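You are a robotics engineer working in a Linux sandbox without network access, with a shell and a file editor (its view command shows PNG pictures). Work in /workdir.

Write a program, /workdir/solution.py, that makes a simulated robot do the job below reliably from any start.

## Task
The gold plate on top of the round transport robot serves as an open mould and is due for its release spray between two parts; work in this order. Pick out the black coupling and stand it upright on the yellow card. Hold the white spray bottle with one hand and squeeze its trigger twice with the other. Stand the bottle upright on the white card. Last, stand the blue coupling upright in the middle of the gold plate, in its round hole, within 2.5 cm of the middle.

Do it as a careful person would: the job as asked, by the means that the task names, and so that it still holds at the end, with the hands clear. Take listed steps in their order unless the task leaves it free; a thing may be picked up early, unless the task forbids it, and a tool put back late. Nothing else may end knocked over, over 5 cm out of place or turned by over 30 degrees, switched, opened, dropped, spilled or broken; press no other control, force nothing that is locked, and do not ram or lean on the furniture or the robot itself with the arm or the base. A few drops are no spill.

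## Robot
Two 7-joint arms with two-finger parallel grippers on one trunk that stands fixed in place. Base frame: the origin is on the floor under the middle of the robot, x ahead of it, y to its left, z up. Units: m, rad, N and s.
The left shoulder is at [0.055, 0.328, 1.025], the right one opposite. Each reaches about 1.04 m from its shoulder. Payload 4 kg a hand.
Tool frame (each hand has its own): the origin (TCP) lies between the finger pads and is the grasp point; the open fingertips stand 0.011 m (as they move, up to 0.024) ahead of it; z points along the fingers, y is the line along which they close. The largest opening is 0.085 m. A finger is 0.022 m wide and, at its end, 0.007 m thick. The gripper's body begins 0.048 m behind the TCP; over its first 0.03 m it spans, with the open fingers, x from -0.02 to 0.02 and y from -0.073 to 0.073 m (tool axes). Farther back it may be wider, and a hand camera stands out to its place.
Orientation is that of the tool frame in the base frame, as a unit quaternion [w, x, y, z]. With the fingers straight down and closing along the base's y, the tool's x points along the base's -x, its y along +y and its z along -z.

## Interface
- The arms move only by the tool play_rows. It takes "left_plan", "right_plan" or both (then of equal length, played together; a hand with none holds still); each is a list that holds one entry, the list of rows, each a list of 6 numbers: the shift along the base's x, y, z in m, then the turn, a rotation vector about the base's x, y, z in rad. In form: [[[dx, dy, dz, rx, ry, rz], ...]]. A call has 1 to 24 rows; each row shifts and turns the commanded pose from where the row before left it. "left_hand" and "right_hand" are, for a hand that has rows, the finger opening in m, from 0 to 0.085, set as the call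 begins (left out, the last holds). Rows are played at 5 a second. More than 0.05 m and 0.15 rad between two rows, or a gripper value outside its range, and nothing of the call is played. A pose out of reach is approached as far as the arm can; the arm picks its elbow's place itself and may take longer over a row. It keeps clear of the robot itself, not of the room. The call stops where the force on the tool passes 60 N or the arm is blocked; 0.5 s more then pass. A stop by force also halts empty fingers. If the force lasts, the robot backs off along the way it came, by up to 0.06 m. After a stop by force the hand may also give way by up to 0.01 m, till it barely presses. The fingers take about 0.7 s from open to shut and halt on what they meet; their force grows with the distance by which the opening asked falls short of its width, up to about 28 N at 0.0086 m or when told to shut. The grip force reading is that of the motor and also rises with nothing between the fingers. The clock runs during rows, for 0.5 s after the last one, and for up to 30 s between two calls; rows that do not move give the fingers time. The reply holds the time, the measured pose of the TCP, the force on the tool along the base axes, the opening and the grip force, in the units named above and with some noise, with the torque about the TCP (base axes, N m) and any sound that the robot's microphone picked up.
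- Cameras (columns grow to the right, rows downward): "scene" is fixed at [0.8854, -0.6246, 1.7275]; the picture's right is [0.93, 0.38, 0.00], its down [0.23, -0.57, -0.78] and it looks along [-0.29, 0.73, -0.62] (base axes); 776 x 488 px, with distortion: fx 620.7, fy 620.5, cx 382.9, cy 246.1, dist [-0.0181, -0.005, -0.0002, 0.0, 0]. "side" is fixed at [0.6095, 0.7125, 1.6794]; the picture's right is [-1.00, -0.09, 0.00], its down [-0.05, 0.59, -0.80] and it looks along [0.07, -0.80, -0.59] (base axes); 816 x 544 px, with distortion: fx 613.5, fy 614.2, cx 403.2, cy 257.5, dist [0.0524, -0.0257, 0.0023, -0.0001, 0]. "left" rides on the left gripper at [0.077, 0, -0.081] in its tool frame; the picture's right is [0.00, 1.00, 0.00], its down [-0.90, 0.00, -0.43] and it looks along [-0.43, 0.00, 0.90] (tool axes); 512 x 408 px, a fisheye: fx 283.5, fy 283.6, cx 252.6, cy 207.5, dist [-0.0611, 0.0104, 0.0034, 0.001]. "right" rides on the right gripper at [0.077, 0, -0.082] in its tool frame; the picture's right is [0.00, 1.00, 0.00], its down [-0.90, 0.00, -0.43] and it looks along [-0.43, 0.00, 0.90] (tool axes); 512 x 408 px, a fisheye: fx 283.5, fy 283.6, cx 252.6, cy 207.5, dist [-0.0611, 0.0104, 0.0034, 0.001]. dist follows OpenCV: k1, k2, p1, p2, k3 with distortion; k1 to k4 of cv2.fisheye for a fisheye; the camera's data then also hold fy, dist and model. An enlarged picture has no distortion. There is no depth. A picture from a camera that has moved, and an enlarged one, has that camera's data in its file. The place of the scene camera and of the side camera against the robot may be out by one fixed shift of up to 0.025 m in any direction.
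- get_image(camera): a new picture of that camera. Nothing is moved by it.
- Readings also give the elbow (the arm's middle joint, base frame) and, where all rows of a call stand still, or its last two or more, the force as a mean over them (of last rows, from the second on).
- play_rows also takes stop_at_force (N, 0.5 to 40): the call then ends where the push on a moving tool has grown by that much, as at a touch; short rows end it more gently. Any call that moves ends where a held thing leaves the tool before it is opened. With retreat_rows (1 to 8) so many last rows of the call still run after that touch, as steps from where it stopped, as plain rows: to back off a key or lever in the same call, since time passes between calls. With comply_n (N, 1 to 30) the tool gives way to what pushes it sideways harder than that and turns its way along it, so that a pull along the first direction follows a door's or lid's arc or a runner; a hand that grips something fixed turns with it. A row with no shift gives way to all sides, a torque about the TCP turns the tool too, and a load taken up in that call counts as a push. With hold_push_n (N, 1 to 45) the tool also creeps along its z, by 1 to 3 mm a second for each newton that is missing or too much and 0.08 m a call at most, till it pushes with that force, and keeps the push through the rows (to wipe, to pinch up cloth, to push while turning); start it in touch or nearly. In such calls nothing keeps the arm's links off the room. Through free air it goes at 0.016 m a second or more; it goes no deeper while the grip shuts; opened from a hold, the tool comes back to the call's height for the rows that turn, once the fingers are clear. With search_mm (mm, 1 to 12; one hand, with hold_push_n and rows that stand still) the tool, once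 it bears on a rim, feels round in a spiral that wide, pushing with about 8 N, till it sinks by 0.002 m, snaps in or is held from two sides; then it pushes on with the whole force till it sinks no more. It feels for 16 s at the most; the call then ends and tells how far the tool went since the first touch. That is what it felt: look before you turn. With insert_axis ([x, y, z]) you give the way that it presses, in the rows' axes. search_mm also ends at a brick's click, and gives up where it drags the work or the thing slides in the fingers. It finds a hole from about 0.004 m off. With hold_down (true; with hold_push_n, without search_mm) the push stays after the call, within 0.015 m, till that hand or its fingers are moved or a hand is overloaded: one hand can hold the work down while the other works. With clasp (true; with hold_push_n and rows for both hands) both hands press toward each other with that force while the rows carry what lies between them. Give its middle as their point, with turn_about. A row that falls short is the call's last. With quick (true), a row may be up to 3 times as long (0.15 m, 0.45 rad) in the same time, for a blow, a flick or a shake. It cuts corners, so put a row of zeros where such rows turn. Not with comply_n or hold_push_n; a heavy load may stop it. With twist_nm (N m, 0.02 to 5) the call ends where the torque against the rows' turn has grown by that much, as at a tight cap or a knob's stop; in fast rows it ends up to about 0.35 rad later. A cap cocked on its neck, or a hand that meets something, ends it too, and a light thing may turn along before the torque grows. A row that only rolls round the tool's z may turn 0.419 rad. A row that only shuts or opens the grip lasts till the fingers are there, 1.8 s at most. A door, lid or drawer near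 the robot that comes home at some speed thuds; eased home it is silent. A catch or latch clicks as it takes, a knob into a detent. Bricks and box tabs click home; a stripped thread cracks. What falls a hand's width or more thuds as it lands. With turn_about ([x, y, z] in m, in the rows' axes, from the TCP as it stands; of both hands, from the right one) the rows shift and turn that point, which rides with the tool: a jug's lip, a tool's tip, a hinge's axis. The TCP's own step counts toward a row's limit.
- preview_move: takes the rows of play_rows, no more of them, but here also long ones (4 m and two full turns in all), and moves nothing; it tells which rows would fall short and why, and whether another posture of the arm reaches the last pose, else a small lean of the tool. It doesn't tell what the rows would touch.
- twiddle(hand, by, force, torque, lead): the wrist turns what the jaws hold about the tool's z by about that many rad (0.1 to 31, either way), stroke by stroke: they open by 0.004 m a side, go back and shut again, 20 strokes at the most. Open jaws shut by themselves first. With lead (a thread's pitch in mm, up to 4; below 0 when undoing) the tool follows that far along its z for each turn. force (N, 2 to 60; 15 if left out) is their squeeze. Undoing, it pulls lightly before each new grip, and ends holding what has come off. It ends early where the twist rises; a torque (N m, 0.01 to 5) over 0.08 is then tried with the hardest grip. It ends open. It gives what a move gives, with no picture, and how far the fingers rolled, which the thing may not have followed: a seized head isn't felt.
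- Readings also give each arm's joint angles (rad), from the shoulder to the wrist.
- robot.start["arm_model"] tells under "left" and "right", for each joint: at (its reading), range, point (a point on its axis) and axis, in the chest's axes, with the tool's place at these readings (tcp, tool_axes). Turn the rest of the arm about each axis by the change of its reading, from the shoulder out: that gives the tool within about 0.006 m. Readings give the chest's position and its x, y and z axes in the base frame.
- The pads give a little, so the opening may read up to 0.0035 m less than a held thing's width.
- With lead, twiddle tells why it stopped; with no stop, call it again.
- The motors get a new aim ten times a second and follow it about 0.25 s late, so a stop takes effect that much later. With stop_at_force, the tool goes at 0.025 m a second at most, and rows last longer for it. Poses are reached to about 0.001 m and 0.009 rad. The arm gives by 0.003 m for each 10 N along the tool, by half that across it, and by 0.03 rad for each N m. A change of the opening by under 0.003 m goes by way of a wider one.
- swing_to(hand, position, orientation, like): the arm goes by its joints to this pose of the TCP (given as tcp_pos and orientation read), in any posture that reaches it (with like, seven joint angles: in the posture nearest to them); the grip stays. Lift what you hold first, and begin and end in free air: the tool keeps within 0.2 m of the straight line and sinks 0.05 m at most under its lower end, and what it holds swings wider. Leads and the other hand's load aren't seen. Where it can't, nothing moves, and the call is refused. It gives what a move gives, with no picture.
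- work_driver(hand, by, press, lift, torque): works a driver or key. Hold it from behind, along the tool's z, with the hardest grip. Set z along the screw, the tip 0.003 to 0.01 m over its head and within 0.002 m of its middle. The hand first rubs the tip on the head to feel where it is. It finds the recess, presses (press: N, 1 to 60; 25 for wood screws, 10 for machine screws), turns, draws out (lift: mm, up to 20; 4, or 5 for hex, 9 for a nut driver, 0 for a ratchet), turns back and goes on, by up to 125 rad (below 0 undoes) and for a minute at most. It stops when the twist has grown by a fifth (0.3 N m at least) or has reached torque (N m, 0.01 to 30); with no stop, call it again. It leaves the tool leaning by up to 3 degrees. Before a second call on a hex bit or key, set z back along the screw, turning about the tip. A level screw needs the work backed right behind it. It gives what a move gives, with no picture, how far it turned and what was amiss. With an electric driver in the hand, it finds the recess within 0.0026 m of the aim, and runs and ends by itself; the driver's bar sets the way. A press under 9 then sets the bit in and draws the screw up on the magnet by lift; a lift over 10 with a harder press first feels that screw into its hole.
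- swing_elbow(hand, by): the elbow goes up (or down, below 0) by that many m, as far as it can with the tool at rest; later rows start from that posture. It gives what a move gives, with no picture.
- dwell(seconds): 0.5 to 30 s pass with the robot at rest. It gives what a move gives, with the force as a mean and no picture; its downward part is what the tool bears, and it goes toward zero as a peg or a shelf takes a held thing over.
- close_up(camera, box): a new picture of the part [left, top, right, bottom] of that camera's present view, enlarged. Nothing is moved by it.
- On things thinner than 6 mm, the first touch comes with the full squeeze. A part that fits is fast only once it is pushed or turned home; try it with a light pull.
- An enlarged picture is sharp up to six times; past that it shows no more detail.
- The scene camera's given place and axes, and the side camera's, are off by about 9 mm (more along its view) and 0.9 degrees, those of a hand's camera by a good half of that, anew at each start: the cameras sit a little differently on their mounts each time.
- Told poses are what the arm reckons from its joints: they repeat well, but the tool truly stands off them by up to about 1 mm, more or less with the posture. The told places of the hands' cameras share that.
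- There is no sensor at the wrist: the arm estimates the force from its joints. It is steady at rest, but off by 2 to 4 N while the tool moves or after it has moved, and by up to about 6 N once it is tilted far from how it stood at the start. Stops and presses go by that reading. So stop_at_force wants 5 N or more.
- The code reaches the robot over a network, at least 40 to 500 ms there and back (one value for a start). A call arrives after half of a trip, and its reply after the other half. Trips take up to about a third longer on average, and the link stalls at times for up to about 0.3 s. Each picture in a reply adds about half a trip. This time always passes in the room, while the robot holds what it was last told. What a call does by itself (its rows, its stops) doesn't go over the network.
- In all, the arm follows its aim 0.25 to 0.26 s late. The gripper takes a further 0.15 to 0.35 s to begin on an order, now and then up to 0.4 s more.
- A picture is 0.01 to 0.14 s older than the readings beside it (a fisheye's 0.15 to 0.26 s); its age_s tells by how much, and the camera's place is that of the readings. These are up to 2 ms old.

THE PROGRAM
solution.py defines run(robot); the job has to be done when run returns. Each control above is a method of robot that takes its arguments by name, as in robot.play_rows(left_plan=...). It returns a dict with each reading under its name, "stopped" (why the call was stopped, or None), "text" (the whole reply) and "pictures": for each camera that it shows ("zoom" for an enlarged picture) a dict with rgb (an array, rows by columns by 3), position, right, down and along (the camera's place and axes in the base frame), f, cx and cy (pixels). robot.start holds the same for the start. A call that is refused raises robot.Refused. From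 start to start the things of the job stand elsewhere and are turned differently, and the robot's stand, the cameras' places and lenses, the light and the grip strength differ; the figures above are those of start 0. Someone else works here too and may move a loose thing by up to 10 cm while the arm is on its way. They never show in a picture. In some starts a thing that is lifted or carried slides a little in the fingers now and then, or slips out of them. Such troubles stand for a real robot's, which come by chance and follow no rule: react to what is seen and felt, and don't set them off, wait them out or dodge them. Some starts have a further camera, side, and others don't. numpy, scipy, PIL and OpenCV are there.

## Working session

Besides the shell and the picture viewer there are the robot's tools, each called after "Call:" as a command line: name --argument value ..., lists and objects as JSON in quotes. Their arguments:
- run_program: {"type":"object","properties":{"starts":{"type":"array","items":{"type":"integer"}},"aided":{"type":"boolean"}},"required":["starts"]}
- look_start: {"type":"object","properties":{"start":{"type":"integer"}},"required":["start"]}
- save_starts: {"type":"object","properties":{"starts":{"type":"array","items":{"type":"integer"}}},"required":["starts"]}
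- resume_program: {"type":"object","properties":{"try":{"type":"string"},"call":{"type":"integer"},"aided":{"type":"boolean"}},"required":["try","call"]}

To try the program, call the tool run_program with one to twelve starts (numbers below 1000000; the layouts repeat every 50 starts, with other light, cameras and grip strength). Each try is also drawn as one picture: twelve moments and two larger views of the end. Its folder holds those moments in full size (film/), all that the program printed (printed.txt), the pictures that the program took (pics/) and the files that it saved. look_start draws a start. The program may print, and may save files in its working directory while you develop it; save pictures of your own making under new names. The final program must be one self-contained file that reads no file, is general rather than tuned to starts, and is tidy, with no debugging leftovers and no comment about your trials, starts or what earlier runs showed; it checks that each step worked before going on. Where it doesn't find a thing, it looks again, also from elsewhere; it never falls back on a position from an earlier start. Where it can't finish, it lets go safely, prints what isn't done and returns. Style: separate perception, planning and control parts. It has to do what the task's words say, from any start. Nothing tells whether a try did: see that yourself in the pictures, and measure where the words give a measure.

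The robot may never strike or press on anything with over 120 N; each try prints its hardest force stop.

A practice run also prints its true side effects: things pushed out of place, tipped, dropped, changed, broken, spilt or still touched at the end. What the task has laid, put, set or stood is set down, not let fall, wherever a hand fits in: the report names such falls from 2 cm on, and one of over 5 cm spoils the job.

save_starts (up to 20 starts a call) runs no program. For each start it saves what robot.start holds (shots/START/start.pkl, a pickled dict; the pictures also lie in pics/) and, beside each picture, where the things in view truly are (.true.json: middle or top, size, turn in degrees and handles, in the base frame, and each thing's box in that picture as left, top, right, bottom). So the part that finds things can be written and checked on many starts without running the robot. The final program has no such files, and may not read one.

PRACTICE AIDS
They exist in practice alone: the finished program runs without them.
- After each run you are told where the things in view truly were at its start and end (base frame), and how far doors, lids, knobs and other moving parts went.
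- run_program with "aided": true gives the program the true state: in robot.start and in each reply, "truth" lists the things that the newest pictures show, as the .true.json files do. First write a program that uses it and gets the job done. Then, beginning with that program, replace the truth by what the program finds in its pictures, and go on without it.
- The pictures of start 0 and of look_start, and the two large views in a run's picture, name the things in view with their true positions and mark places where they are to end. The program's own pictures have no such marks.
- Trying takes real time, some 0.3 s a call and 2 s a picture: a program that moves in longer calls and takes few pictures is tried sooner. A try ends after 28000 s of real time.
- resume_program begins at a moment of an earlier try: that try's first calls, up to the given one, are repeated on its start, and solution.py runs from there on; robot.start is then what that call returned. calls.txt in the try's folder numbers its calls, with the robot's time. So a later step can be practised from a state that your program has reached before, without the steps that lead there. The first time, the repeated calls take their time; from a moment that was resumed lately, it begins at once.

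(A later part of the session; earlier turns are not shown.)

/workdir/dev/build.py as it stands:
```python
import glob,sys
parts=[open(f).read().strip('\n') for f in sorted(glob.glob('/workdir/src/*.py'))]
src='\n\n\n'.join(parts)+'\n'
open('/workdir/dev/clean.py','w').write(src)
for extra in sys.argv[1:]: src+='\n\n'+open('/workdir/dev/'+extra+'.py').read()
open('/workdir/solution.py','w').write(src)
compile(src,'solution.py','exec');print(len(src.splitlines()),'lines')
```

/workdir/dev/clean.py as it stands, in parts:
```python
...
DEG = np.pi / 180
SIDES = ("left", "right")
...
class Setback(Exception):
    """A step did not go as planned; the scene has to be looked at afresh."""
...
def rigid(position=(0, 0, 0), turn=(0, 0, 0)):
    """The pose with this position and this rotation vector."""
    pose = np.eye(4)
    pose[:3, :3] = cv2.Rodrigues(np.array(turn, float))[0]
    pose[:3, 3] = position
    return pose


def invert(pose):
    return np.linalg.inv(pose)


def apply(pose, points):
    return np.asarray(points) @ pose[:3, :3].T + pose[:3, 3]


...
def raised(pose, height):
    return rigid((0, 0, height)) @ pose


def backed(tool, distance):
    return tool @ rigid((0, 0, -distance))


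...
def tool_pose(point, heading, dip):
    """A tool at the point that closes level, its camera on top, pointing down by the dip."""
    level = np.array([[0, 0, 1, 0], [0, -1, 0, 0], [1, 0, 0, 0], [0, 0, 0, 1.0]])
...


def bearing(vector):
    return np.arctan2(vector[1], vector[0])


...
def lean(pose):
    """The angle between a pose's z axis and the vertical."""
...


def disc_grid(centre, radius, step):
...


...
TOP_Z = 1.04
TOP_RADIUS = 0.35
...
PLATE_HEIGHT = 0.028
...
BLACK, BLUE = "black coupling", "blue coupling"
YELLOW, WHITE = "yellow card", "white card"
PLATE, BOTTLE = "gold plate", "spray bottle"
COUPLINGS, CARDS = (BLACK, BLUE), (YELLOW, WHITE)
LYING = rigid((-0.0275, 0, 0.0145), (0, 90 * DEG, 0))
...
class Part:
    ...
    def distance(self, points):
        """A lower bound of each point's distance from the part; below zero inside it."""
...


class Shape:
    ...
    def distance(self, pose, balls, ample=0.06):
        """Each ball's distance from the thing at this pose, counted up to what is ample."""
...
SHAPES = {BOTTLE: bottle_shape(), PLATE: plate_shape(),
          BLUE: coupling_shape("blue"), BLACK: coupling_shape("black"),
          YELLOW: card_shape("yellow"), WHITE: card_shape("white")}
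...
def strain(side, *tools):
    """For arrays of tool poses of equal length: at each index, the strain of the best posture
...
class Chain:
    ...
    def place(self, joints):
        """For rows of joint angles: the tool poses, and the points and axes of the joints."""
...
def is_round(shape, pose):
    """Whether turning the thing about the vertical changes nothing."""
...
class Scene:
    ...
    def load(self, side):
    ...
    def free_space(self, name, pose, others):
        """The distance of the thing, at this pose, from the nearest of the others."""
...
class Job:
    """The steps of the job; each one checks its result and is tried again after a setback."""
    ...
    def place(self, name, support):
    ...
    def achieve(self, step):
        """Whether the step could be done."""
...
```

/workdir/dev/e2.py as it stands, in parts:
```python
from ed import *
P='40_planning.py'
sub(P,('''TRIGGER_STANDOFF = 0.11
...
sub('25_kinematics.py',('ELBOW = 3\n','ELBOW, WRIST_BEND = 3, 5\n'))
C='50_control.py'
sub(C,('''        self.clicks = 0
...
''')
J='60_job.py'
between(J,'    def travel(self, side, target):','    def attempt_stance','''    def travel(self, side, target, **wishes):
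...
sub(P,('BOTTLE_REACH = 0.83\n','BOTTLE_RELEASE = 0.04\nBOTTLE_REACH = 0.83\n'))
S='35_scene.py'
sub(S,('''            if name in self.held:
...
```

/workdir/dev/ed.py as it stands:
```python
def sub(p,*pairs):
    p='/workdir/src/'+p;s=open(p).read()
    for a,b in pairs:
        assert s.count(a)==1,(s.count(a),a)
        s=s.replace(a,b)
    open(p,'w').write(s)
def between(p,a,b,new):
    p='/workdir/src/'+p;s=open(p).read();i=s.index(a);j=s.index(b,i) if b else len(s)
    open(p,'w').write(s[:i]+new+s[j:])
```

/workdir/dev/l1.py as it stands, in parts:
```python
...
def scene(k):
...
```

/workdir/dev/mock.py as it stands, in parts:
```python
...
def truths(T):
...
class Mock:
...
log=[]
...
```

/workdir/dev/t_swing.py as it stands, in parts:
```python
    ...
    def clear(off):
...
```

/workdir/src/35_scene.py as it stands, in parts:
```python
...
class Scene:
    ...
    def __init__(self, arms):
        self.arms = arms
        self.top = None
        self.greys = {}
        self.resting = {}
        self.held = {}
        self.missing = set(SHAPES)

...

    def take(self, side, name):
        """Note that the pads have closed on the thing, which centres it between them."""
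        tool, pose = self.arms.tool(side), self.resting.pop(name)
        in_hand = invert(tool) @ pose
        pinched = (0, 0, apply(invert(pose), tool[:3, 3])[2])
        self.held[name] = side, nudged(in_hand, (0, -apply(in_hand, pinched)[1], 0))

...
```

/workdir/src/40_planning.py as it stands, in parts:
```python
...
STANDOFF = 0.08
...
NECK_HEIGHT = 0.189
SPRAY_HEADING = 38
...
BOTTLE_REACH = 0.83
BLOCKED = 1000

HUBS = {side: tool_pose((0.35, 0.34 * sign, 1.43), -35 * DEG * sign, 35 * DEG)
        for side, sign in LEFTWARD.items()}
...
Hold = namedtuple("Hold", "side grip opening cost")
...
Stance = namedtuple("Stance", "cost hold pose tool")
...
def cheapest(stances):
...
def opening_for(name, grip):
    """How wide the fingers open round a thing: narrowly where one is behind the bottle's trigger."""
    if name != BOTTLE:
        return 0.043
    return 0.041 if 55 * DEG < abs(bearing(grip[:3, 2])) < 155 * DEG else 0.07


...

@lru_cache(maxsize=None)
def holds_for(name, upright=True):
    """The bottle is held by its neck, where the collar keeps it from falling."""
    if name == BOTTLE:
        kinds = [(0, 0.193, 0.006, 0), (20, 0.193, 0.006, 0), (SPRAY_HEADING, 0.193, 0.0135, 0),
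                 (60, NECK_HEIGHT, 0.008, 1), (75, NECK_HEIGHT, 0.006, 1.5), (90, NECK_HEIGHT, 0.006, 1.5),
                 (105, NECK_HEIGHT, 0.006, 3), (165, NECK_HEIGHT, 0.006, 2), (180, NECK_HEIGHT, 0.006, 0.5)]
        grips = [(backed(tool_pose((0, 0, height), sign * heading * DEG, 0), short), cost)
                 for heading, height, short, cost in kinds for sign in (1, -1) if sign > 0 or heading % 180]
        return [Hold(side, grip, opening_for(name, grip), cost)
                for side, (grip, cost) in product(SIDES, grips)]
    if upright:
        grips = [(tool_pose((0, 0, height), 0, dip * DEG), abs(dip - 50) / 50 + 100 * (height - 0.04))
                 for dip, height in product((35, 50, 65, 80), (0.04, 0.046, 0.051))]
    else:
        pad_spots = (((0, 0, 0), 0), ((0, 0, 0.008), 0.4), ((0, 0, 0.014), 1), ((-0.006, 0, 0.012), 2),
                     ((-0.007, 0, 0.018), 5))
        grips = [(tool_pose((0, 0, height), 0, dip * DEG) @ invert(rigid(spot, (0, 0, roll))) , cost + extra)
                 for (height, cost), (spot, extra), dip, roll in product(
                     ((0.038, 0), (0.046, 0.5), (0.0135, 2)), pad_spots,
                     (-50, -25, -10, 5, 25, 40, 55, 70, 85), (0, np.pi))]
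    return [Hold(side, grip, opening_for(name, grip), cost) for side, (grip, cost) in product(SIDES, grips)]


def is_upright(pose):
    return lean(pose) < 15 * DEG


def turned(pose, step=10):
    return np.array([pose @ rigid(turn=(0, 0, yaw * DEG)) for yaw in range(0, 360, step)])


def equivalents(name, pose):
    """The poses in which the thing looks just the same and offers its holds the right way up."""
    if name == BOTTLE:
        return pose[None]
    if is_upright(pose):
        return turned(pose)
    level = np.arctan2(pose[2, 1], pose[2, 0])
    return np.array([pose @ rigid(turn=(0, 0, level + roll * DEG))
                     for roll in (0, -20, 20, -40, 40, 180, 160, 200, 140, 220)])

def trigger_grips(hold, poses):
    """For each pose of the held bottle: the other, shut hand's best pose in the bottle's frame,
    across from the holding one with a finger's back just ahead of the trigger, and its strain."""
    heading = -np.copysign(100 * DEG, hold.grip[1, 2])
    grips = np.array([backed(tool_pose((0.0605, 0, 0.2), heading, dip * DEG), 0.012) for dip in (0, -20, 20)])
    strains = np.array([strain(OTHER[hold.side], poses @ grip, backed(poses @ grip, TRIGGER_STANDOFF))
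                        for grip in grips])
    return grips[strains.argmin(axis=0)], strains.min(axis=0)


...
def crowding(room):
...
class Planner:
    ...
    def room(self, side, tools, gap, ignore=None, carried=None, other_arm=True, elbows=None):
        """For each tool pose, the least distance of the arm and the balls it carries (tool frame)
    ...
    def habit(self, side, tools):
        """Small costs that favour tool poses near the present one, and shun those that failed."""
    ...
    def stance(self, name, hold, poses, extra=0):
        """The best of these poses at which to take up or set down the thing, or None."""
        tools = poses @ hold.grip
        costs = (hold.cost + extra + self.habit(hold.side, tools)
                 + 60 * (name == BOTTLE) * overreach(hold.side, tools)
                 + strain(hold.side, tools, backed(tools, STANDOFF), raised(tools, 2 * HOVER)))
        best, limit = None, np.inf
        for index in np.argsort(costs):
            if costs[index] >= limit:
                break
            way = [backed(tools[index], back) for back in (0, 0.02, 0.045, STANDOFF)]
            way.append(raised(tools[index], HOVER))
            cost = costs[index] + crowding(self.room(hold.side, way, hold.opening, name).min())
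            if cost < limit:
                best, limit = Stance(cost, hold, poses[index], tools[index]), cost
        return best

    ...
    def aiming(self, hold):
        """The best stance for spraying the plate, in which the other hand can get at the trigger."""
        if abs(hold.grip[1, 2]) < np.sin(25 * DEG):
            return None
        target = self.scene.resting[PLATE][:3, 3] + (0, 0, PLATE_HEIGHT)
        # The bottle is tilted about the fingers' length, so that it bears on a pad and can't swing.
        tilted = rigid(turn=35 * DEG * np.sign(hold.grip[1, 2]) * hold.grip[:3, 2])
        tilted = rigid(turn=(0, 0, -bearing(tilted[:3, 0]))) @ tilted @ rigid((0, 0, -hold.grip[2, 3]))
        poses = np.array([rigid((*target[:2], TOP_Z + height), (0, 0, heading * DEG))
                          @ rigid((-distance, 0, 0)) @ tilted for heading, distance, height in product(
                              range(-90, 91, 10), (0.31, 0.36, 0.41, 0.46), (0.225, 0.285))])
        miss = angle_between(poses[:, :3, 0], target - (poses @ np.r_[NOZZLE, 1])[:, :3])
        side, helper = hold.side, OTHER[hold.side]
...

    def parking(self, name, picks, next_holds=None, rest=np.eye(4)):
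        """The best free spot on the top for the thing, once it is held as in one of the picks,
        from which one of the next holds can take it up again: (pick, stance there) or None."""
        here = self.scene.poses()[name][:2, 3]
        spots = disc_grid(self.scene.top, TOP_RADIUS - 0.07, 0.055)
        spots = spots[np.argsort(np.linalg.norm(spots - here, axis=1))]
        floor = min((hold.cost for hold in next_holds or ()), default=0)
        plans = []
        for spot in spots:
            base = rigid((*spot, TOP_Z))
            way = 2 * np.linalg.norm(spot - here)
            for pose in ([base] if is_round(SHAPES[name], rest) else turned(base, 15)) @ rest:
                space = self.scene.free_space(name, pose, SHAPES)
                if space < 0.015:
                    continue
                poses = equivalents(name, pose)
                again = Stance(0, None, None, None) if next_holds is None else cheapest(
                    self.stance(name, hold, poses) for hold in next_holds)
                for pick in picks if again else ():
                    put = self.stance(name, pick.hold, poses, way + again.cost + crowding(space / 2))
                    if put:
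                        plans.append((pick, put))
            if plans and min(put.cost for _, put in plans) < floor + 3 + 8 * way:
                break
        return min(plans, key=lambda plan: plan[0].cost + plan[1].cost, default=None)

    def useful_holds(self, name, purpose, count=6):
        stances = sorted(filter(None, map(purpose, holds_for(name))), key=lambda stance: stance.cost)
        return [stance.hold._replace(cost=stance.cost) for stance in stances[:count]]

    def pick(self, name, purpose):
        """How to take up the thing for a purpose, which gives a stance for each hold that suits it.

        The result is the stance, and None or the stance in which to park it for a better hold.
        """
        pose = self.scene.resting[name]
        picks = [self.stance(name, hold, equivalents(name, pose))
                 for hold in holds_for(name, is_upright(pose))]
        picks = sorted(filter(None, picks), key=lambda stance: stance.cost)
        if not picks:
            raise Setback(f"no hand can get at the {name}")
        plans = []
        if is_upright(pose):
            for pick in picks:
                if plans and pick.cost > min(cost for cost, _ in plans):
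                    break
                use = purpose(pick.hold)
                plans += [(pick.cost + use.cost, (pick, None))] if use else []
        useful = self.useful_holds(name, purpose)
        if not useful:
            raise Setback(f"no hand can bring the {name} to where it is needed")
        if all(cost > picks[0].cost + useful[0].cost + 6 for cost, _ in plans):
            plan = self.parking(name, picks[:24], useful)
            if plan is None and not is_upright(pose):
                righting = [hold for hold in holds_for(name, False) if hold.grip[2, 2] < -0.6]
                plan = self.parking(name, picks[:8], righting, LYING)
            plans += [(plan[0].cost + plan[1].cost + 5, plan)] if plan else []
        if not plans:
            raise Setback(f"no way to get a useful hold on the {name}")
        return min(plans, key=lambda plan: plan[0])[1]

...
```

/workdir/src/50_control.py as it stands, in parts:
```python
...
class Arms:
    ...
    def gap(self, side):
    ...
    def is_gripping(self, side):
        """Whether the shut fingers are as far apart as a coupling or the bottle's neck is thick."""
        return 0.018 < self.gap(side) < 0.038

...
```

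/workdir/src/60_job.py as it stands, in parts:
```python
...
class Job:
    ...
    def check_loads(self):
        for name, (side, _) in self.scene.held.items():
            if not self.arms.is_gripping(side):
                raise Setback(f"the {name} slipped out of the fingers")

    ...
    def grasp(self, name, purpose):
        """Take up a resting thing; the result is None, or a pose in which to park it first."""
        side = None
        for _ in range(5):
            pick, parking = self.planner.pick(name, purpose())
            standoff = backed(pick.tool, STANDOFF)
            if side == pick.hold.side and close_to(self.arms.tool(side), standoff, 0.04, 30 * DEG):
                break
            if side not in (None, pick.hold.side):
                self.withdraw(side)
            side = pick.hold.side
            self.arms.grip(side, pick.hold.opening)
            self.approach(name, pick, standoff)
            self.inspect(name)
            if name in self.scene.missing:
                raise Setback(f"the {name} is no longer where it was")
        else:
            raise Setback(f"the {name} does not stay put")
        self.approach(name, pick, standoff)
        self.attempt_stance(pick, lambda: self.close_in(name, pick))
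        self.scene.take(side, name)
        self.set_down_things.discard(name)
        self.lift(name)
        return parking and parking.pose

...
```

```bash
cd /workdir && cat > dev/e3.py <<'EOF'
from ed import *
between('40_planning.py','@lru_cache(maxsize=None)\ndef holds_for','def trigger_grips','''@lru_cache(maxsize=None)
def holds_for(name):
    """The ways to hold a standing thing; the bottle by its neck, where the collar keeps it from falling."""
    if name == BOTTLE:
        kinds = [(0, 0.193, 0.006, 0), (20, 0.193, 0.006, 0), (SPRAY_HEADING, 0.193, 0.0135, 0),
                 (60, NECK_HEIGHT, 0.008, 1), (75, NECK_HEIGHT, 0.006, 1.5), (90, NECK_HEIGHT, 0.006, 1.5),
                 (105, NECK_HEIGHT, 0.006, 3), (165, NECK_HEIGHT, 0.006, 2), (180, NECK_HEIGHT, 0.006, 0.5)]
        grips = [(backed(tool_pose((0, 0, height), sign * heading * DEG, 0), short), cost)
                 for heading, height, short, cost in kinds for sign in (1, -1) if sign > 0 or heading % 180]
    else:
        grips = [(tool_pose((0, 0, height), 0, dip * DEG), abs(dip - 50) / 50 + 100 * (height - 0.04))
                 for dip, height in product((35, 50, 65, 80), (0.04, 0.046, 0.051))]
    return [Hold(side, grip, opening_for(name, grip), cost) for side, (grip, cost) in product(SIDES, grips)]


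def fallen_holds(pose):
    """The ways to pinch a coupling that lies or leans at this pose, across it or by its two ends,
    with the pads' lower corners just clear of what it rests on."""
    pinches = ((0.038, 0, 0), (0.046, 0, 0.5), (0.0135, 0, 2), (0.0275, 90, 8))
    for (height, crosswise, cost), flip, dip in product(pinches, (0, 180), np.arange(20, 81, 15) * DEG):
        point = apply(pose, (0, 0, height))
        floor = TOP_Z + PLATE_HEIGHT * (point[2] > TOP_Z + PLATE_HEIGHT + 0.006)
        inset = min((point[2] - floor - 0.003) / (np.sin(dip) + np.cos(dip)), 0.011)
        tool = tool_pose(point, bearing(pose[:3, 2]) + (flip + crosswise) * DEG, dip)
        grip = invert(pose) @ tool @ rigid((0.011 - inset, 0, inset - 0.024))
        if inset > 0.004 and (not crosswise or abs(pose[2, 2]) < 0.3):
            for side in SIDES:
                yield Hold(side, grip, opening_for(BLACK, grip), cost + 500 * (0.011 - inset))


def is_upright(pose):
    return lean(pose) < 15 * DEG


def turned(pose, step=10):
    return np.array([pose @ rigid(turn=(0, 0, yaw * DEG)) for yaw in range(0, 360, step)])


def swivelled(pose, hold, angles):
    """The poses to which pads that close askew by these angles turn a fallen coupling."""
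    pivot = rigid(apply(pose @ hold.grip, (0, 0, 0.015)))
    return np.array([pivot @ rigid(turn=(0, 0, angle * DEG)) @ invert(pivot) @ pose for angle in angles])


def equivalents(name, pose):
    """The poses in which the thing looks just the same."""
    return pose[None] if name == BOTTLE else turned(pose)


''')
sub('40_planning.py',
('''    if name != BOTTLE:
        return 0.043
''','''    if name != BOTTLE:
        return 0.043 + 0.028 * round(abs(grip[2, 1]))
'''),
('''        costs = (hold.cost + extra + self.habit(hold.side, tools)
''','''        costs = (hold.cost + extra + self.habit(hold.side, tools) + 40 * tools[:, 2, 1] ** 2
'''),
('''    def pick(self, name, purpose):
''','''    def picks(self, name):
        """All stances in which the resting thing can be taken up, the best first."""
        pose = self.resting[name]
        if is_upright(pose):
            picks = [self.stance(name, hold, equivalents(name, pose)) for hold in holds_for(name)]
        else:
            picks = [self.stance(name, hold._replace(opening=hold.opening + wider),
                                 swivelled(pose, hold, askew), (askew / 15) ** 2)
                     for hold, (wider, askew) in product(fallen_holds(pose), ASKEW)
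                     if hold.opening + wider < 0.075]
        return sorted(filter(None, picks), key=lambda stance: stance.cost)

    def pick(self, name, purpose):
'''.replace('self.resting','self.scene.resting')),
('''        pose = self.scene.resting[name]
        picks = [self.stance(name, hold, equivalents(name, pose))
                 for hold in holds_for(name, is_upright(pose))]
        picks = sorted(filter(None, picks), key=lambda stance: stance.cost)
''','''        pose, picks = self.scene.resting[name], self.picks(name)
'''),
('''[hold for hold in holds_for(name, False) if hold.grip[2, 2] < -0.6]''','''[hold for hold in fallen_holds(raised(LYING, TOP_Z))
                            if hold.grip[2, 2] < -0.6 and hold.cost < 2]'''),
('''BLOCKED = 1000
''','''BLOCKED = 1000
ASKEW = ((0.003, np.array([0, -15, 15])), (0.015, np.array([-30, 30, -45, 45])))
'''))
sub('35_scene.py',('''    def take(self, side, name):
        """Note that the pads have closed on the thing, which centres it between them."""
        tool, pose = self.arms.tool(side), self.resting.pop(name)
''','''    def take(self, side, name, pose):
        """Note that the pads have closed on the thing at this pose, which centres it between them."""
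        del self.resting[name]
        tool = self.arms.tool(side)
'''))
sub('60_job.py',('self.scene.take(side, name)','self.scene.take(side, name, pick.pose)'),
('''            if not self.arms.is_gripping(side):
                raise Setback(f"the fingers missed the {name}")''','''            if not self.arms.is_gripping(side) or name == BOTTLE and self.arms.gap(side) > 0.036:
                raise Setback(f"the fingers missed the {name}")'''))
sub('50_control.py',('''        """Whether the shut fingers are as far apart as a coupling or the bottle's neck is thick."""
        return 0.018 < self.gap(side) < 0.038''','''        """Whether the shut fingers press on something of the size of a coupling or the bottle's neck."""
        return 0.015 < self.gap(side) < 0.06 and self.reading[side + "_gripper_force"] > 5'''))
EOF
PYTHONPATH=dev python3 dev/e3.py && python3 dev/build.py && cat dev/mock.py && cat dev/spy.py
```

```text
1910 lines
"""kinematic mock: tests the flow and the planner on true layouts"""
import sys,json,time,pickle,io,contextlib
exec(open('/workdir/dev/clean.py').read())
np.set_printoptions(precision=2,suppress=True,linewidth=200)
S0=pickle.load(open('/workdir/shots/0/start.pkl','rb'))
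def truth_pose(t):
    y=t['yaw']*DEG;p=rigid([*t['centre'][:2],t['foot_top_z'][0]],(0,0,y))
    if t['name']=='spray bottle': return p@rigid((.003,0,0),(0,0,np.pi))
    if t['name']=='large tool plate': return p@rigid((.0096,0,0))
    return p
def truths(T):
    g=lambda n,i=0:truth_pose([t for t in T if t['name']==n][i])
    return {BOTTLE:g('spray bottle'),PLATE:g('large tool plate'),BLUE:g(BLUE),BLACK:g(BLACK),YELLOW:g('index card'),WHITE:g('index card',1)}
class Mock:
    class Refused(Exception): pass
    def __init__(s):
        s.C={h:Chain(S0['arm_model'][h],S0['chest position']) for h in SIDES}
        s.T={h:HUBS[h].copy() for h in SIDES};s.q={h:s.C[h].solve(HUBS[h][None],np.array([HUB_JOINTS]))[0] for h in SIDES};s.g={h:.085 for h in SIDES}
        s.start=dict(s.rd(),arm_model=S0['arm_model']);s.start['chest position']=S0['chest position'];s.t=0;s.sig=9;s.lim=9;s.swings=0;s.tilt=0;s.room=1;s.low=9
    def rd(s):
        r=dict(stopped=None,text='')
        for h in SIDES:
            x,y,z,w=Rotation.from_matrix(s.T[h][:3,:3]).as_quat()
            r.update({h+'_tcp_pos':s.T[h][:3,3].copy(),h+'_orientation':[w,x,y,z],h+'_finger_gap':s.g[h],h+'_force':[0,0,0],h+'_elbow':s.C[h].place(s.q[h][None])[1][0,3],h+'_joint angles':s.q[h].copy()})
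        return r
    def play_rows(s,**k):
        for h in SIDES:
            for r in k.get(h+'_plan',[[]])[0]:
                s.T[h]=nudged(s.T[h],r[:3],r[3:]);s.t+=.2;s.q[h]=s.C[h].solve(s.T[h][None],s.q[h][None])[0]
                T,P,A=s.C[h].place(s.q[h][None]);sg=np.linalg.svd(np.c_[np.cross(A[0],T[0,:3,3]-P[0]),.3*A[0]])[1][-1]
                if sg<s.sig: s.sig,s.where=sg,(h,s.q[h].copy())
                s.lim=min(s.lim,(np.array([3.05,2.2,3.05,2.53,3.05,2.04,3.05])-np.abs(s.q[h])).min())
            if h+'_hand' in k: s.g[h]=k[h+'_hand'] or (0. if BOTTLE in J.scene.held else .03)
        s.t+=.7;return s.rd()
    def dwell(s,**k): s.t+=1;return s.rd()
    def swing_to(s,hand,position,orientation,like):
        w,x,y,z=orientation;T=rigid(position,Rotation.from_quat([x,y,z,w]).as_rotvec());q=s.C[hand].solve(T[None],np.array([like]))[0]
        tools,P,_=s.C[hand].place(np.linspace(s.q[hand],q,40))
        if J.scene.load(hand)==BOTTLE: s.tilt=max(s.tilt,angle_between(tools[:,2,:3],tools[0,2,:3]).max())
        if J.scene.resting: s.room=min(s.room,J.planner.room_as_is(hand,tools,P[:,3]).min())
        s.low=min(s.low,P[:,3,2].min())
        if VERB: print('   swing',hand,T[:3,3],q,'dq%.1f'%np.abs(q-s.q[hand]).max(),J.scene.load(hand) or '')
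        s.t+=.8+3*np.abs(q-s.q[hand]).max();s.swings+=1;s.T[hand]=T;s.q[hand]=q;return s.rd()
VERB=False
Eyes.calibrate=lambda *a:None;Eyes.views=lambda *a:[];Scene.examine=lambda *a:None;Scene.trigger_angle=lambda s,v:20*DEG if next(flip) else 0;Scene.update=lambda *a:None
import itertools
def desc(st):
    z=st.tool[:3,2];return f"{st.hold.side[0]}{bearing(z)/DEG:.0f}/{-np.arcsin(z[2])/DEG:.0f}{'' if st.tool[2,0]>-.1 else 'u'}({st.cost:.1f})"
log=[]
_ci=Job.close_in
def ci(s,name,pick): log.append(name[:3]+':'+desc(pick));_ci(s,name,pick)
Job.close_in=ci
_as=Job.attempt_stance
def att(s,st,mv):
    s.last=st;_as(s,st,mv)
Job.attempt_stance=att
_lv=Scene.leave
def lv(s,name,pose): log.append('>'+desc(J.last));_lv(s,name,pose)
Scene.leave=lv
_aq=Job.aim_and_squeeze
def aq(s):
    _aq(s);st=s.last;t=s.scene.resting[PLATE][:3,3]+(0,0,.028)-apply(st.pose,NOZZLE);log.append(f'aim{desc(st)} miss{angle_between(st.pose[:3,0],t)/DEG:.0f} d{np.linalg.norm(t):.2f} b{bearing(t)/DEG:.0f}')
Job.aim_and_squeeze=aq
def trial(k,change=None,brief=False):
    global J,flip
    flip=itertools.cycle([0,1,0,1,0]);log.clear()
    TR=truths(json.load(open(f'/workdir/shots/{k}/pics/000_scene.true.json'))['things'])
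    if change: change(TR)
    R=Mock();J=Job(R);J.scene.resting=TR;J.scene.missing=set();J.scene.top=np.array(TOPS.get(k,(np.mean([p[0,3] for p in TR.values()])+.05,0.)));J.ATTEMPTS=2
    t=time.time();u=J.work();print(k,f'{time.time()-t:.0f}s T{R.t:.0f} sw{R.swings} sig{R.sig:.3f} lim{R.lim:.2f} tilt{R.tilt/DEG:.0f} room{R.room*1e3:.0f} elb{R.low:.2f}','' if brief else ' '.join(log),u or '',R.where if R.sig<.04 else '',flush=True)
TOPS={}
if __name__=='__main__':
    VERB='v' in sys.argv
    for k in sys.argv[1:]:
        if k.isdigit(): trial(int(k),brief='b' in sys.argv)
# ---- development add-on ----
import pickle as _pk, time as _tm, traceback as _tb
_L=open('log.txt','w');_S=dict(truth=None,job=None,n=0,looks=[])
def _log(*a): print(f"[{_S['job'].arms.reading['time']:6.1f}]",*a,file=_L,flush=True)
def _tp(t):
    y=t['yaw']*DEG;p=rigid([*t['centre'][:2],t['foot_top_z'][0]],(0,0,y))
    return p@rigid((.0096,0,0)) if t['name']=='large tool plate' else p
def _bp(t,g):
    v=np.subtract(g['pivot'],t['centre']);R=Rotation.align_vectors([g['axis'],v/np.linalg.norm(v)],[(0,1,0),np.array([.039,0,.113])/np.hypot(.039,.113)])[0]
    q=rigid(turn=R.as_rotvec());q[:3,3]=g['pivot']-apply(q,TRIGGER_PIVOT);return q
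def _gr(G):
    z=G[:3,2];return f"[h{bearing(z)/DEG:.0f} d{24+1e3*(G[:2,3]@z[:2]):.0f} z{G[2,3]*1e3:.0f} dip{-np.arcsin(z[2])/DEG:.0f} roll{np.arcsin(G[2,1])/DEG:.0f}]"
def _err(name,pose):
    T=_S['truth']
    if not T: return ''
    key={PLATE:'large tool plate',YELLOW:'index card',WHITE:'index card'}.get(name,name)
    c=[t for t in T if t['name']==key]
    if not c: return ''
    t=min(c,key=lambda t:np.linalg.norm(np.array(t['centre'])-pose[:3,3]))
    if name in COUPLINGS:
        e=(apply(pose,(0,0,.0275))-t['centre'])*1e3;return f"e{e[0]:+.0f},{e[1]:+.0f},{e[2]:+.0f} lean{lean(pose)/DEG:.0f}/{t['tilt']}"
    if name==BOTTLE:
        g=[t for t in T if t['name']=='spray bottle trigger']
        if not g: return ''
        q=_bp(t,g[0]);D=invert(q)@pose;e=(apply(D,(0,0,.193))-(0,0,.193))*1e3;r=turn_between(np.eye(4),D)/DEG
        out=f"e{e[0]:+.0f},{e[1]:+.0f},{e[2]:+.0f} r{r[0]:+.0f},{r[1]:+.0f},{r[2]:+.0f} lean{lean(pose)/DEG:.0f}/{t['tilt']} trig{g[0]['now']}"
        side=_S['job'].scene.holder(BOTTLE)
        if side: out+=' true '+_gr(invert(q)@_S['job'].arms.tool(side))+' est '+_gr(invert(pose)@_S['job'].arms.tool(side))
        return out
    q=_tp(t);e=(pose-q)[:3,3]*1e3;per=SHAPES[name].period;a=(bearing(pose[:3,0])-bearing(q[:3,0])+per/2)%per-per/2
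    return f"e{e[0]:+.0f},{e[1]:+.0f},{a/DEG:+.0f}"
def _pic(s,side,box):
    r=s.robot.close_up(camera=side,box=box);_S['n']+=1
    if r.get('truth'): _S['truth']=list({t['name']+str(np.round(t['centre'],2) if 'card' in t['name'] else ''):t for t in (_S['truth'] or [])+r['truth']}.values())
    p=r['pictures']['zoom'];p['n']=_S['n'];return p
Eyes.picture=_pic
def _wrap(cls,name,before=None,after=None):
    f=getattr(cls,name)
    def g(*a,**k):
        if before: before(*a,**k)
        t=_tm.process_time()
        try: r=f(*a,**k)
        except Setback as e:
            if not getattr(e,'_l',0): e._l=1;_log('!! SETBACK in',name,e)
            raise
        if after: after(r,_tm.process_time()-t,*a,**k)
        return r
    setattr(cls,name,g)
def _keep(kind):
    def k(s,*a):
        views=a[-1];_S['looks'].append(dict(kind=kind,arg=a[0] if len(a)>1 else None,views=[(v.side,{k:x for k,x in v.picture.items() if k!='rgb'},v.pose,v.arms) for v in views],resting=dict(s.resting),held=dict(s.held),missing=set(s.missing),top=s.top,greys=dict(s.greys),reading={k:v for k,v in s.arms.reading.items() if k.startswith(('left_','right_'))},truth=_S['truth']))
    return k
def _upd(r,dt,s,views):
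    _log(f"look#{len(_S['looks'])-1} pics{[v.picture['n'] for v in views]} {dt:.1f}s missing{sorted(s.missing)}")
    for n,p in s.poses().items():
        s.attend(views,n);m=judge(SHAPES[n],p,views);print(f"      {n:15s}{'H' if n in s.held else ' '} {p[:3,3].round(3)} a{m.agreement:.2f} seen{m.seen*1e4:.0f} {_err(n,p)}",file=_L,flush=True)
    _S['truth']=None
_wrap(Scene,'update',_keep('update'),_upd)
_wrap(Scene,'examine',_keep('examine'),lambda r,dt,s,n,v:_log(f"examine {n} {s.resting[n][:3,3].round(3)} axis{s.resting[n][:3,2].round(2)} {dt:.1f}s"))
def _trg(r,dt,s,v):
    _log(f"trigger {r/DEG:.0f} pics{[x.picture['n'] for x in v]} clicks{s.arms.clicks} {_err(BOTTLE,s.poses()[BOTTLE])} F{s.arms.force(OTHER[s.holder(BOTTLE)])@s.poses()[BOTTLE][:3,0]:.1f}");_S['truth']=None
_wrap(Scene,'trigger_angle',_keep('trigger'),_trg)
def _d(st):
    if not st: return '-'
    z=st.tool[:3,2];return f"{st.hold.side} {st.tool[:3,3].round(3)} h{bearing(z)/DEG:.0f} dip{-np.arcsin(z[2])/DEG:.0f} x{st.tool[2,0]:.1f} grip{(st.hold.grip[:3,3]*1e3).round(0)} c{st.cost:.1f}"
_wrap(Planner,'pick',None,lambda r,dt,s,n,p:_log('pick',n,_d(r[0]),'| park',_d(r[1]),f'{dt:.1f}s'))
_wrap(Planner,'route',None,lambda r,dt,s,side,end,**k:_log('route',side,[p.tool[:3,3].round(2).tolist() for p in r],f'{dt:.1f}s'))
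def _rd(side):
    a=_S['job'].arms;return f"{a.tool(side)[:3,3].round(3)} gap{a.gap(side)} f{a.reading[side+'_gripper_force']} F{a.reading[side+'_force']} q{np.round(a.reading[side+'_joint angles'],1)} {'stop:'+str(a.reading['stopped']) if a.reading['stopped'] else ''} {a.reading['text'].partition('heard')[2][:30]}"
_wrap(Arms,'grip',None,lambda r,dt,s,side,o:_log('grip',side,o,_rd(side)))
_wrap(Arms,'go',None,lambda r,dt,s,side,t,p,**k:_log('  at',side,_rd(side)))
_wrap(Arms,'sink',None,lambda r,dt,s,side,h:_log('  sink',_rd(side)))
_wrap(Arms,'lower',None,lambda r,dt,s,side,t:_log(f'lower {r*1e3:.1f}',_rd(side)))
_wrap(Arms,'swing',None,lambda r,dt,s,side,t,j,n=5:_log('  sw' if n==5 else '  sw-split',side,_rd(side),'dq%.2f'%np.abs(s.joints(side)-j).max()))
_wrap(Eyes,'calibrate',None,lambda r,dt,s,side:dt>.05 and _log('calibrate',side,side in s.corrections))
for _n in ('grasp','set_down','fetch','place','spray','locate','recover','check_loads','squeeze','put_aside'): _wrap(Job,_n)
def run(robot):
    job=_S['job']=Job(robot);t=_tm.process_time()
    try: undone=job.work()
    except Exception: _log(_tb.format_exc());raise
    finally: _pk.dump(_S['looks'],open('looks.pkl','wb'))
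    print('undone',undone,'regrasps',job.regrasps,'clicks',job.arms.clicks,'pics',_S['n'],f'cpu{_tm.process_time()-t:.0f}')
```

```bash
cd /workdir && sed -i "s/h+'_force':\[0,0,0\],/h+'_force':[0,0,0],h+'_gripper_force':20,/" dev/mock.py && cat > dev/l1.py <<'EOF'
__name__='x';exec(open('/workdir/dev/mock.py').read())
def slant(c,az,tilt): return rigid(c,(0,0,az*DEG))@rigid(turn=(0,tilt*DEG,0))@rigid((0,0,-.0275))
def cases(P,S):
    c=P[:3,3]
    for az in range(0,360,30): yield 'hole61',slant(c+(.002*np.cos(az*DEG),.002*np.sin(az*DEG),.030),az,61)
    for az in range(0,360,90): yield 'hole40',slant(c+(.008*np.cos(az*DEG),.008*np.sin(az*DEG),.0355),az,40)
    for az in range(45,360,90): yield 'down',slant(c+(0,0,.033),az,125)
    rng=np.random.default_rng(1);n=0
    while n<10:
        p=slant(c+(*rng.uniform(-.15,.15,2),.0145),rng.uniform(0,360),90)
        f=S.free_space(BLACK,p,(PLATE,BOTTLE,BLUE))
        if 0<f<.01: n+=1;yield 'beside',p
def scene(k):
    global J
    TR=truths(json.load(open(f'/workdir/shots/{k}/pics/000_scene.true.json'))['things'])
    R=Mock();J=Job(R);J.scene.resting=TR;J.scene.missing=set();J.scene.top=np.array((np.mean([p[0,3] for p in TR.values()])+.05,0.));return J
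if sys.argv[1]=='p':
  for k in map(int,sys.argv[2:]):
    J=scene(k);out={};t=time.time()
    for kind,pose in list(cases(J.scene.resting[PLATE],J.scene)):
        J.scene.resting[BLACK]=pose
        b=J.planner.picks(BLACK)
        out.setdefault(kind,[]).append(f'{b[0].cost:.0f}' if b else '-')
    print(k,f'{(time.time()-t)/30:.1f}s',*[f"{a}: {' '.join(b)}" for a,b in out.items()],flush=True)
if sys.argv[1]=='f':
  for k in map(int,sys.argv[3:]):
    J=scene(k)
    for kind,pose in list(cases(J.scene.resting[PLATE],J.scene)):
        if kind!=sys.argv[2]: continue
        J=scene(k);J.scene.resting[BLACK]=pose;log.clear();J.ATTEMPTS=1;t=time.time()
        ok=J.achieve(lambda:J.place(BLACK,YELLOW))
        print(k,kind,f'{bearing(pose[:3,2])/DEG:.0f}',ok,f'{time.time()-t:.0f}s',*log,flush=True)
EOF
(python3 dev/l1.py p 3 22 0 > /tmp/a1 2>&1 &) ; python3 dev/l1.py p 5 14 23; sleep 5; cat /tmp/a1
```

```text
5 0.4s hole61: - 9 10 16 12 9 8 10 - 15 10 17 hole40: 21 12 3 12 down: 16 12 11 11 beside: - 10 2 - 4 11 7 - 7 8
14 0.5s hole61: 11 - 8 8 10 12 10 8 8 16 9 8 hole40: 7 3 6 10 down: 9 10 10 11 beside: 3 6 - 2 3 12 9 6 6 2
23 0.3s hole61: - 9 10 16 12 9 8 10 - 15 10 17 hole40: 21 12 3 12 down: 16 12 10 11 beside: - 11 2 - 4 11 7 - 8 8
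3 0.3s hole61: - 11 16 - 13 9 8 10 - 16 11 17 hole40: 21 - 3 13 down: 16 13 12 11 beside: - 10 3 - 4 - 10 - - 19
22 0.3s hole61: - 9 11 17 13 10 9 11 - 16 11 17 hole40: 21 13 3 13 down: 17 13 11 11 beside: - 12 3 - 4 11 19 - 9 8
0 0.3s hole61: 17 - 18 13 - 11 12 8 10 16 11 13 hole40: 12 11 9 13 down: 9 12 10 - beside: 6 10 - 2 4 9 5 10 - 6
```

```bash
cd /workdir && cat >> dev/l1.py <<'EOF'
if sys.argv[1]=='w':
  for k in map(int,sys.argv[2:]):
    J=scene(k);P=J.scene.resting[PLATE];print(k,'plate',P[:3,3],bearing(P[:3,0])/DEG)
    others=[p for p in SHAPES[PLATE].parts[1:]]
    for kind,pose in list(cases(P,J.scene)):
        J.scene.resting[BLACK]=pose
        b=J.planner.picks(BLACK)
        if b: continue
        pts=apply(invert(P)@pose,SHAPES[BLACK].points);d=min(p.distance(pts).min() for p in others)
        best=[]
        for hold in fallen_holds(pose):
            for wider,askew in ASKEW:
                if hold.opening+wider>.075: continue
                for a,ps in zip(askew,swivelled(pose,hold,askew)):
                    t=ps@hold.grip;s=strain(hold.side,t[None],backed(t[None],STANDOFF),raised(t[None],.05))[0]
                    if np.isfinite(s):
                        r=J.planner.room(hold.side,[backed(t,x) for x in (0,.02,.045,.08)],hold.opening+wider,BLACK).min()
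                        best.append((round(r*1e3,1),int(a),round(s,1),hold.side[0],round(hold.grip[2,3],3)))
        loc=invert(P)@pose
        print('  ',kind,'az',round(bearing(pose[:3,2])/DEG),'local',round(bearing(loc[:3,2])/DEG),(apply(loc,(0,0,.0275))*1e3).round(),'d%.0f'%(d*1e3),len(best),sorted(best)[-2:])
EOF
python3 dev/l1.py w 3 0 14
```

```text
3 plate [0.79 0.13 1.04] -65.0
   hole61 az 0 local 65 [ 1.  2. 30.] d11 54 [(np.float64(0.2), 0, np.float64(0.0), 'l', np.float64(0.043)), (np.float64(1.0), 15, np.float64(1.6), 'l', np.float64(0.048))]
   hole61 az 90 local 155 [-2.  1. 30.] d15 26 [(np.float64(-1.2), 45, np.float64(1.1), 'l', np.float64(0.061)), (np.float64(-0.9), 30, np.float64(0.1), 'l', np.float64(0.064))]
   hole61 az -120 local -55 [ 1. -2. 30.] d12 33 [(np.float64(-1.8), -45, np.float64(0.1), 'l', np.float64(0.064)), (np.float64(-1.8), -45, np.float64(0.5), 'r', np.float64(0.064))]
   hole40 az 90 local 155 [-7.  3. 36.] d15 37 [(np.float64(0.1), 45, np.float64(1.1), 'l', np.float64(0.059)), (np.float64(1.0), -45, np.float64(0.9), 'r', np.float64(0.045))]
   beside az -162 local -97 [66. 78. 14.] d15 45 [(np.float64(-15.6), 0, np.float64(2.1), 'l', np.float64(0.025)), (np.float64(-14.2), -15, np.float64(0.8), 'l', np.float64(0.025))]
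   beside az -30 local 35 [ 4. 90. 14.] d12 41 [(np.float64(-6.6), 15, np.float64(0.1), 'l', np.float64(0.027)), (np.float64(-3.7), 15, np.float64(2.0), 'l', np.float64(0.03))]
   beside az -63 local 2 [161.  35.  14.] d30 27 [(np.float64(-14.9), 30, np.float64(0.8), 'l', np.float64(0.002)), (np.float64(-14.5), 30, np.float64(1.3), 'l', np.float64(0.027))]
   beside az 109 local 174 [183.  49.  14.] d51 19 [(np.float64(-13.2), 45, np.float64(1.3), 'l', np.float64(0.057)), (np.float64(-13.0), 45, np.float64(1.5), 'l', np.float64(0.049))]
   beside az 33 local 98 [160.  33.  14.] d39 41 [(np.float64(-13.2), -45, np.float64(1.3), 'l', np.float64(0.035)), (np.float64(-13.2), 15, np.float64(1.5), 'l', np.float64(0.028))]
0 plate [0.76 0.1  1.04] -20.0
   hole61 az 30 local 50 [ 1.  2. 30.] d14 57 [(np.float64(-1.4), 0, np.float64(0.8), 'l', np.float64(0.043)), (np.float64(1.6), 15, np.float64(0.4), 'r', np.float64(0.043))]
   hole61 az 120 local 140 [-2.  1. 30.] d11 34 [(np.float64(-3.5), 45, np.float64(1.3), 'r', np.float64(0.064)), (np.float64(-1.7), -45, np.float64(0.7), 'r', np.float64(0.038))]
   down az -45 local -25 [-0. -0. 33.] d17 60 [(np.float64(-0.3), -30, np.float64(0.6), 'l', np.float64(-0.003)), (np.float64(0.6), -30, np.float64(1.5), 'l', np.float64(-0.003))]
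   beside az -30 local -10 [66. 60. 14.] d8 56 [(np.float64(-9.4), 0, np.float64(1.8), 'l', np.float64(0.03)), (np.float64(-7.9), -15, np.float64(0.7), 'l', np.float64(0.035))]
   beside az -133 local -113 [-2. 97. 14.] d9 69 [(np.float64(-5.3), -30, np.float64(0.6), 'l', np.float64(0.022)), (np.float64(-0.0), -15, np.float64(1.6), 'l', np.float64(0.022))]
14 plate [0.59 0.05 1.04] -20.0
   hole61 az 30 local 50 [ 1.  2. 30.] d14 111 [(np.float64(1.6), 15, np.float64(1.0), 'l', np.float64(0.043)), (np.float64(1.9), -45, np.float64(2.9), 'l', np.float64(0.055))]
   beside az -30 local -10 [66. 60. 14.] d8 132 [(np.float64(-5.0), -45, np.float64(0.2), 'l', np.float64(0.035)), (np.float64(-4.8), -45, np.float64(0.6), 'l', np.float64(0.038))]
```

```bash
cd /workdir && cat > dev/e3.py <<'EOF'
from ed import *
sub('40_planning.py',
('''((0.038, 0, 0), (0.046, 0, 0.5), (0.0135, 0, 2), (0.0275, 90, 8))''','''((0.038, 0, 0), (0.046, 0, 0.5), (0.051, 0, 3), (0.03, 0, 3), (0.0135, 0, 2), (0.0275, 90, 8))'''),
('np.arange(20, 81, 15) * DEG','np.arange(10, 91, 10) * DEG'),
('''ASKEW = ((0.003, np.array([0, -15, 15])), (0.015, np.array([-30, 30, -45, 45])))''',
'''ASKEW = ((-0.003, np.array([0, -8, 8])), (0.003, np.array([-15, 15, -22, 22])),
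         (0.009, np.array([-30, 30, -37, 37])), (0.015, np.array([-45, 45, -52, 52])))'''))
EOF
PYTHONPATH=dev python3 dev/e3.py && python3 dev/build.py && ((python3 dev/l1.py p 3 0 > /tmp/a1 2>&1 &) ; python3 dev/l1.py p 5 14; sleep 5; cat /tmp/a1)
```

```text
1911 lines
5 2.1s hole61: 25 10 10 16 10 9 9 10 - 14 10 14 hole40: 9 12 3 10 down: 14 10 11 12 beside: - 10 2 - 4 11 7 - 8 8
14 3.5s hole61: 9 21 10 9 11 10 9 9 9 11 9 9 hole40: 5 4 7 7 down: 10 10 10 11 beside: 3 6 - 2 3 9 9 6 6 2
3 2.1s hole61: 25 11 15 18 11 9 9 11 - 15 11 14 hole40: 10 16 3 11 down: 14 11 13 12 beside: - 10 2 - 4 - 10 - - 17
0 1.9s hole61: 10 29 18 13 22 10 13 9 10 16 11 10 hole40: 5 10 10 12 down: 10 12 11 - beside: 5 10 - 2 4 10 5 10 27 6
```

```bash
cd /workdir && grep -n "ASKEW" src/40_planning.py && python3 dev/build.py && ((timeout 500 python3 dev/l1.py f hole61 3 > /tmp/a1 2>&1 &) ; timeout 500 python3 dev/l1.py f beside 5; sleep 20; cat /tmp/a1)
```

```text
12:ASKEW = ((-0.003, np.array([0, -8, 8])), (0.003, np.array([-15, 15, -22, 22])),
270:                     for hold, (wider, askew) in product(fallen_holds(pose), ASKEW)
1911 lines
Setback: no hand can get at the black coupling.
5 beside -162 False 3s
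5 beside 145 True 15s bla:r17/40(19.0) >r50/50u(0.7) bla:r30/50(0.3) >r36/50(0.1)
5 beside -90 True 14s bla:r90/30(1.9) >r0/60u(0.5) bla:l-10/50(0.3) >l-14/50(0.2)
Setback: no hand can get at the black coupling.
5 beside -30 False 3s
5 beside -53 True 177s bla:l-38/80(3.8) >l-120/80(1.6) bla:r60/60(1.5) >r30/30u(0.2) bla:l-30/50(0.1) >l-34/50(0.1)
```

```bash
cd /workdir && cat /tmp/a1; pkill -f l1.py; cat > dev/e3.py <<'EOF'
from ed import *
between('40_planning.py','    def parking(self','    def useful_holds','''    def parking(self, name, picks, next_holds=None, rest=np.eye(4)):
        """The best free spot on the top for the thing, once it is held as in one of the picks,
        from which one of the next holds can take it up again: (pick, stance there) or None."""
        here = self.scene.poses()[name][:2, 3]
        spots = disc_grid(self.scene.top, TOP_RADIUS - 0.07, 0.055)
        spots = spots[np.argsort(np.linalg.norm(spots - here, axis=1))]
        if name in COUPLINGS and is_upright(rest):
            picks = [pick for pick in picks if points_at_foot(pick.hold)]
        floor = min((hold.cost for hold in next_holds or ()), default=0)
        plans = []
        for spot in spots if picks else ():
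            base = rigid((*spot, TOP_Z))
            way = 2 * np.linalg.norm(spot - here)
            for pose in ([base] if is_round(SHAPES[name], rest) else turned(base, 15)) @ rest:
                space = self.scene.free_space(name, pose, SHAPES)
                if space < (0.015 if is_upright(rest) else 0.035):
                    continue
                poses = equivalents(name, pose)
                again = Stance(0, None, None, None) if next_holds is None else cheapest(
                    self.stance(name, hold, poses if is_upright(rest) else pose[None]) for hold in next_holds)
                for pick in picks[:8] if again else ():
                    put = self.stance(name, pick.hold, poses, way + again.cost + crowding(space / 2))
                    if put:
                        plans.append((pick, put))
            if plans and min(put.cost for _, put in plans) < floor + 3 + 8 * way:
                break
        return min(plans, key=lambda plan: plan[0].cost + plan[1].cost, default=None)

''')
sub('40_planning.py',
('''def is_upright(pose):''','''def points_at_foot(hold):
    """Whether the hand comes from far enough above a coupling's head to stand it on a level top."""
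    return hold.grip[2, 2] < -0.45


def is_upright(pose):'''),
('''            plan = self.parking(name, picks[:24], useful)
            if plan is None and not is_upright(pose):
                righting = [hold for hold in fallen_holds(raised(LYING, TOP_Z))
                            if hold.grip[2, 2] < -0.6 and hold.cost < 2]
                plan = self.parking(name, picks[:8], righting, LYING)
            plans += [(plan[0].cost + plan[1].cost + 5, plan)] if plan else []
''','''            plan = self.parking(name, picks, useful)
            plans += [(plan[0].cost + plan[1].cost + 5, plan)] if plan else []
        if not is_upright(pose) and all(cost > picks[0].cost + useful[0].cost + 15 for cost, _ in plans):
            righting = [hold for hold in fallen_holds(raised(LYING, TOP_Z))
                        if -0.8 < hold.grip[2, 2] < -0.7 and hold.cost < 1.5]
            plan = self.parking(name, picks[:3], righting, LYING)
            plans += [(plan[0].cost + plan[1].cost + useful[0].cost + 13, plan)] if plan else []
'''),
('for pick in picks[:8] if again else ():','for pick in picks[:24 if is_upright(picks[0].pose if picks[0].pose is not None else rest) else 6] if again else ():'))
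sub('40_planning.py',('for pick in picks[:24 if is_upright(picks[0].pose if picks[0].pose is not None else rest) else 6] if again else ():','for pick in picks[:24 if name == BOTTLE else 10] if again else ():'))
EOF
PYTHONPATH=dev python3 dev/e3.py && python3 dev/build.py && ((timeout 400 python3 dev/l1.py f hole61 3 > /tmp/a1 2>&1 &) ; timeout 400 python3 dev/l1.py f beside 5; sleep 20; cat /tmp/a1)
```

```text
1919 lines
Setback: no hand can get at the black coupling.
5 beside -162 False 2s
5 beside 145 True 24s bla:r17/40(19.0) >r50/50u(0.7) bla:r30/50(0.3) >r36/50(0.1)
5 beside -90 True 11s bla:r90/30(1.9) >r0/60u(0.5) bla:l-10/50(0.3) >l-14/50(0.2)
Setback: no hand can get at the black coupling.
5 beside -30 False 2s
5 beside -53 True 17s bla:l-38/70(3.4) >l75/70(1.7) bla:l-97/20(2.2) >l30/70u(0.3) bla:l-30/50(0.1) >l-34/50(0.1)
5 beside 114 True 26s bla:r32/20(10.5) >r45/50(0.1) bla:l-45/60(1.5) >l20/30u(0.3) bla:l-30/50(0.1) >l-34/50(0.1)
5 beside -30 True 18s bla:l-15/50(6.3) >l-90/50(0.6) bla:r82/50(2.4) >r20/40u(0.1) bla:l-30/50(0.2) >l-34/50(0.1)
Setback: no hand can get at the black coupling.
5 beside -70 False 2s
5 beside 100 True 9s bla:l-50/20(7.2) >l20/70u(0.5) bla:l-20/50(0.2) >l-24/50(0.1)
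5 beside -12 True 20s bla:r10/20(7.2) >r90/20(0.3) bla:l-90/20(1.7) >l30/70u(0.3) bla:l-30/50(0.1) >l-34/50(0.1)
3 hole61 0 True 22s bla:l8/30(24.8) >l-74/58(2.1) bla:r90/30(1.7) >r-10/60u(0.4) bla:r30/50(0.1) >r35/50(0.1)
3 hole61 30 True 27s bla:l8/40(10.1) >l-81/67(2.9) bla:r75/50(1.7) >r10/40u(0.1) bla:l-30/50(0.1) >l-25/50(0.1)
3 hole61 60 True 26s bla:l23/50(14.6) >l63/75(3.5) bla:l-75/20(1.6) >l30/70u(0.5) bla:l-40/50(0.3) >l-35/50(0.1)
3 hole61 90 True 9s bla:l-53/20(18.0) >l-10/81(1.1) bla:l-30/50(0.4) >l-25/50(0.1)
3 hole61 120 True 9s bla:l-68/20(11.7) >l-10/81(2.3) bla:l-40/50(0.3) >l-35/50(0.1)
3 hole61 150 True 8s bla:l-15/60(9.9) >l30/59u(0.6) bla:l-10/50(0.5) >l-15/50(0.2)
3 hole61 180 True 9s bla:l-15/50(8.7) >l30/69u(1.7) bla:l-10/50(0.5) >l-15/50(0.2)
3 hole61 -150 True 11s bla:l8/50(10.2) >l20/69u(0.8) bla:l0/50(0.9) >l-5/50(0.2)
Setback: no hand can get at the black coupling.
3 hole61 -120 False 1s
3 hole61 -90 True 21s bla:l-53/50(14.6) >l-48/75(2.3) bla:r82/40(2.0) >r70/50u(0.5) bla:l-30/50(0.4) >l-25/50(0.1)
```

```bash
cd /workdir && pkill -f l1.py; python3 dev/build.py spy few
```

```text
2006 lines
```

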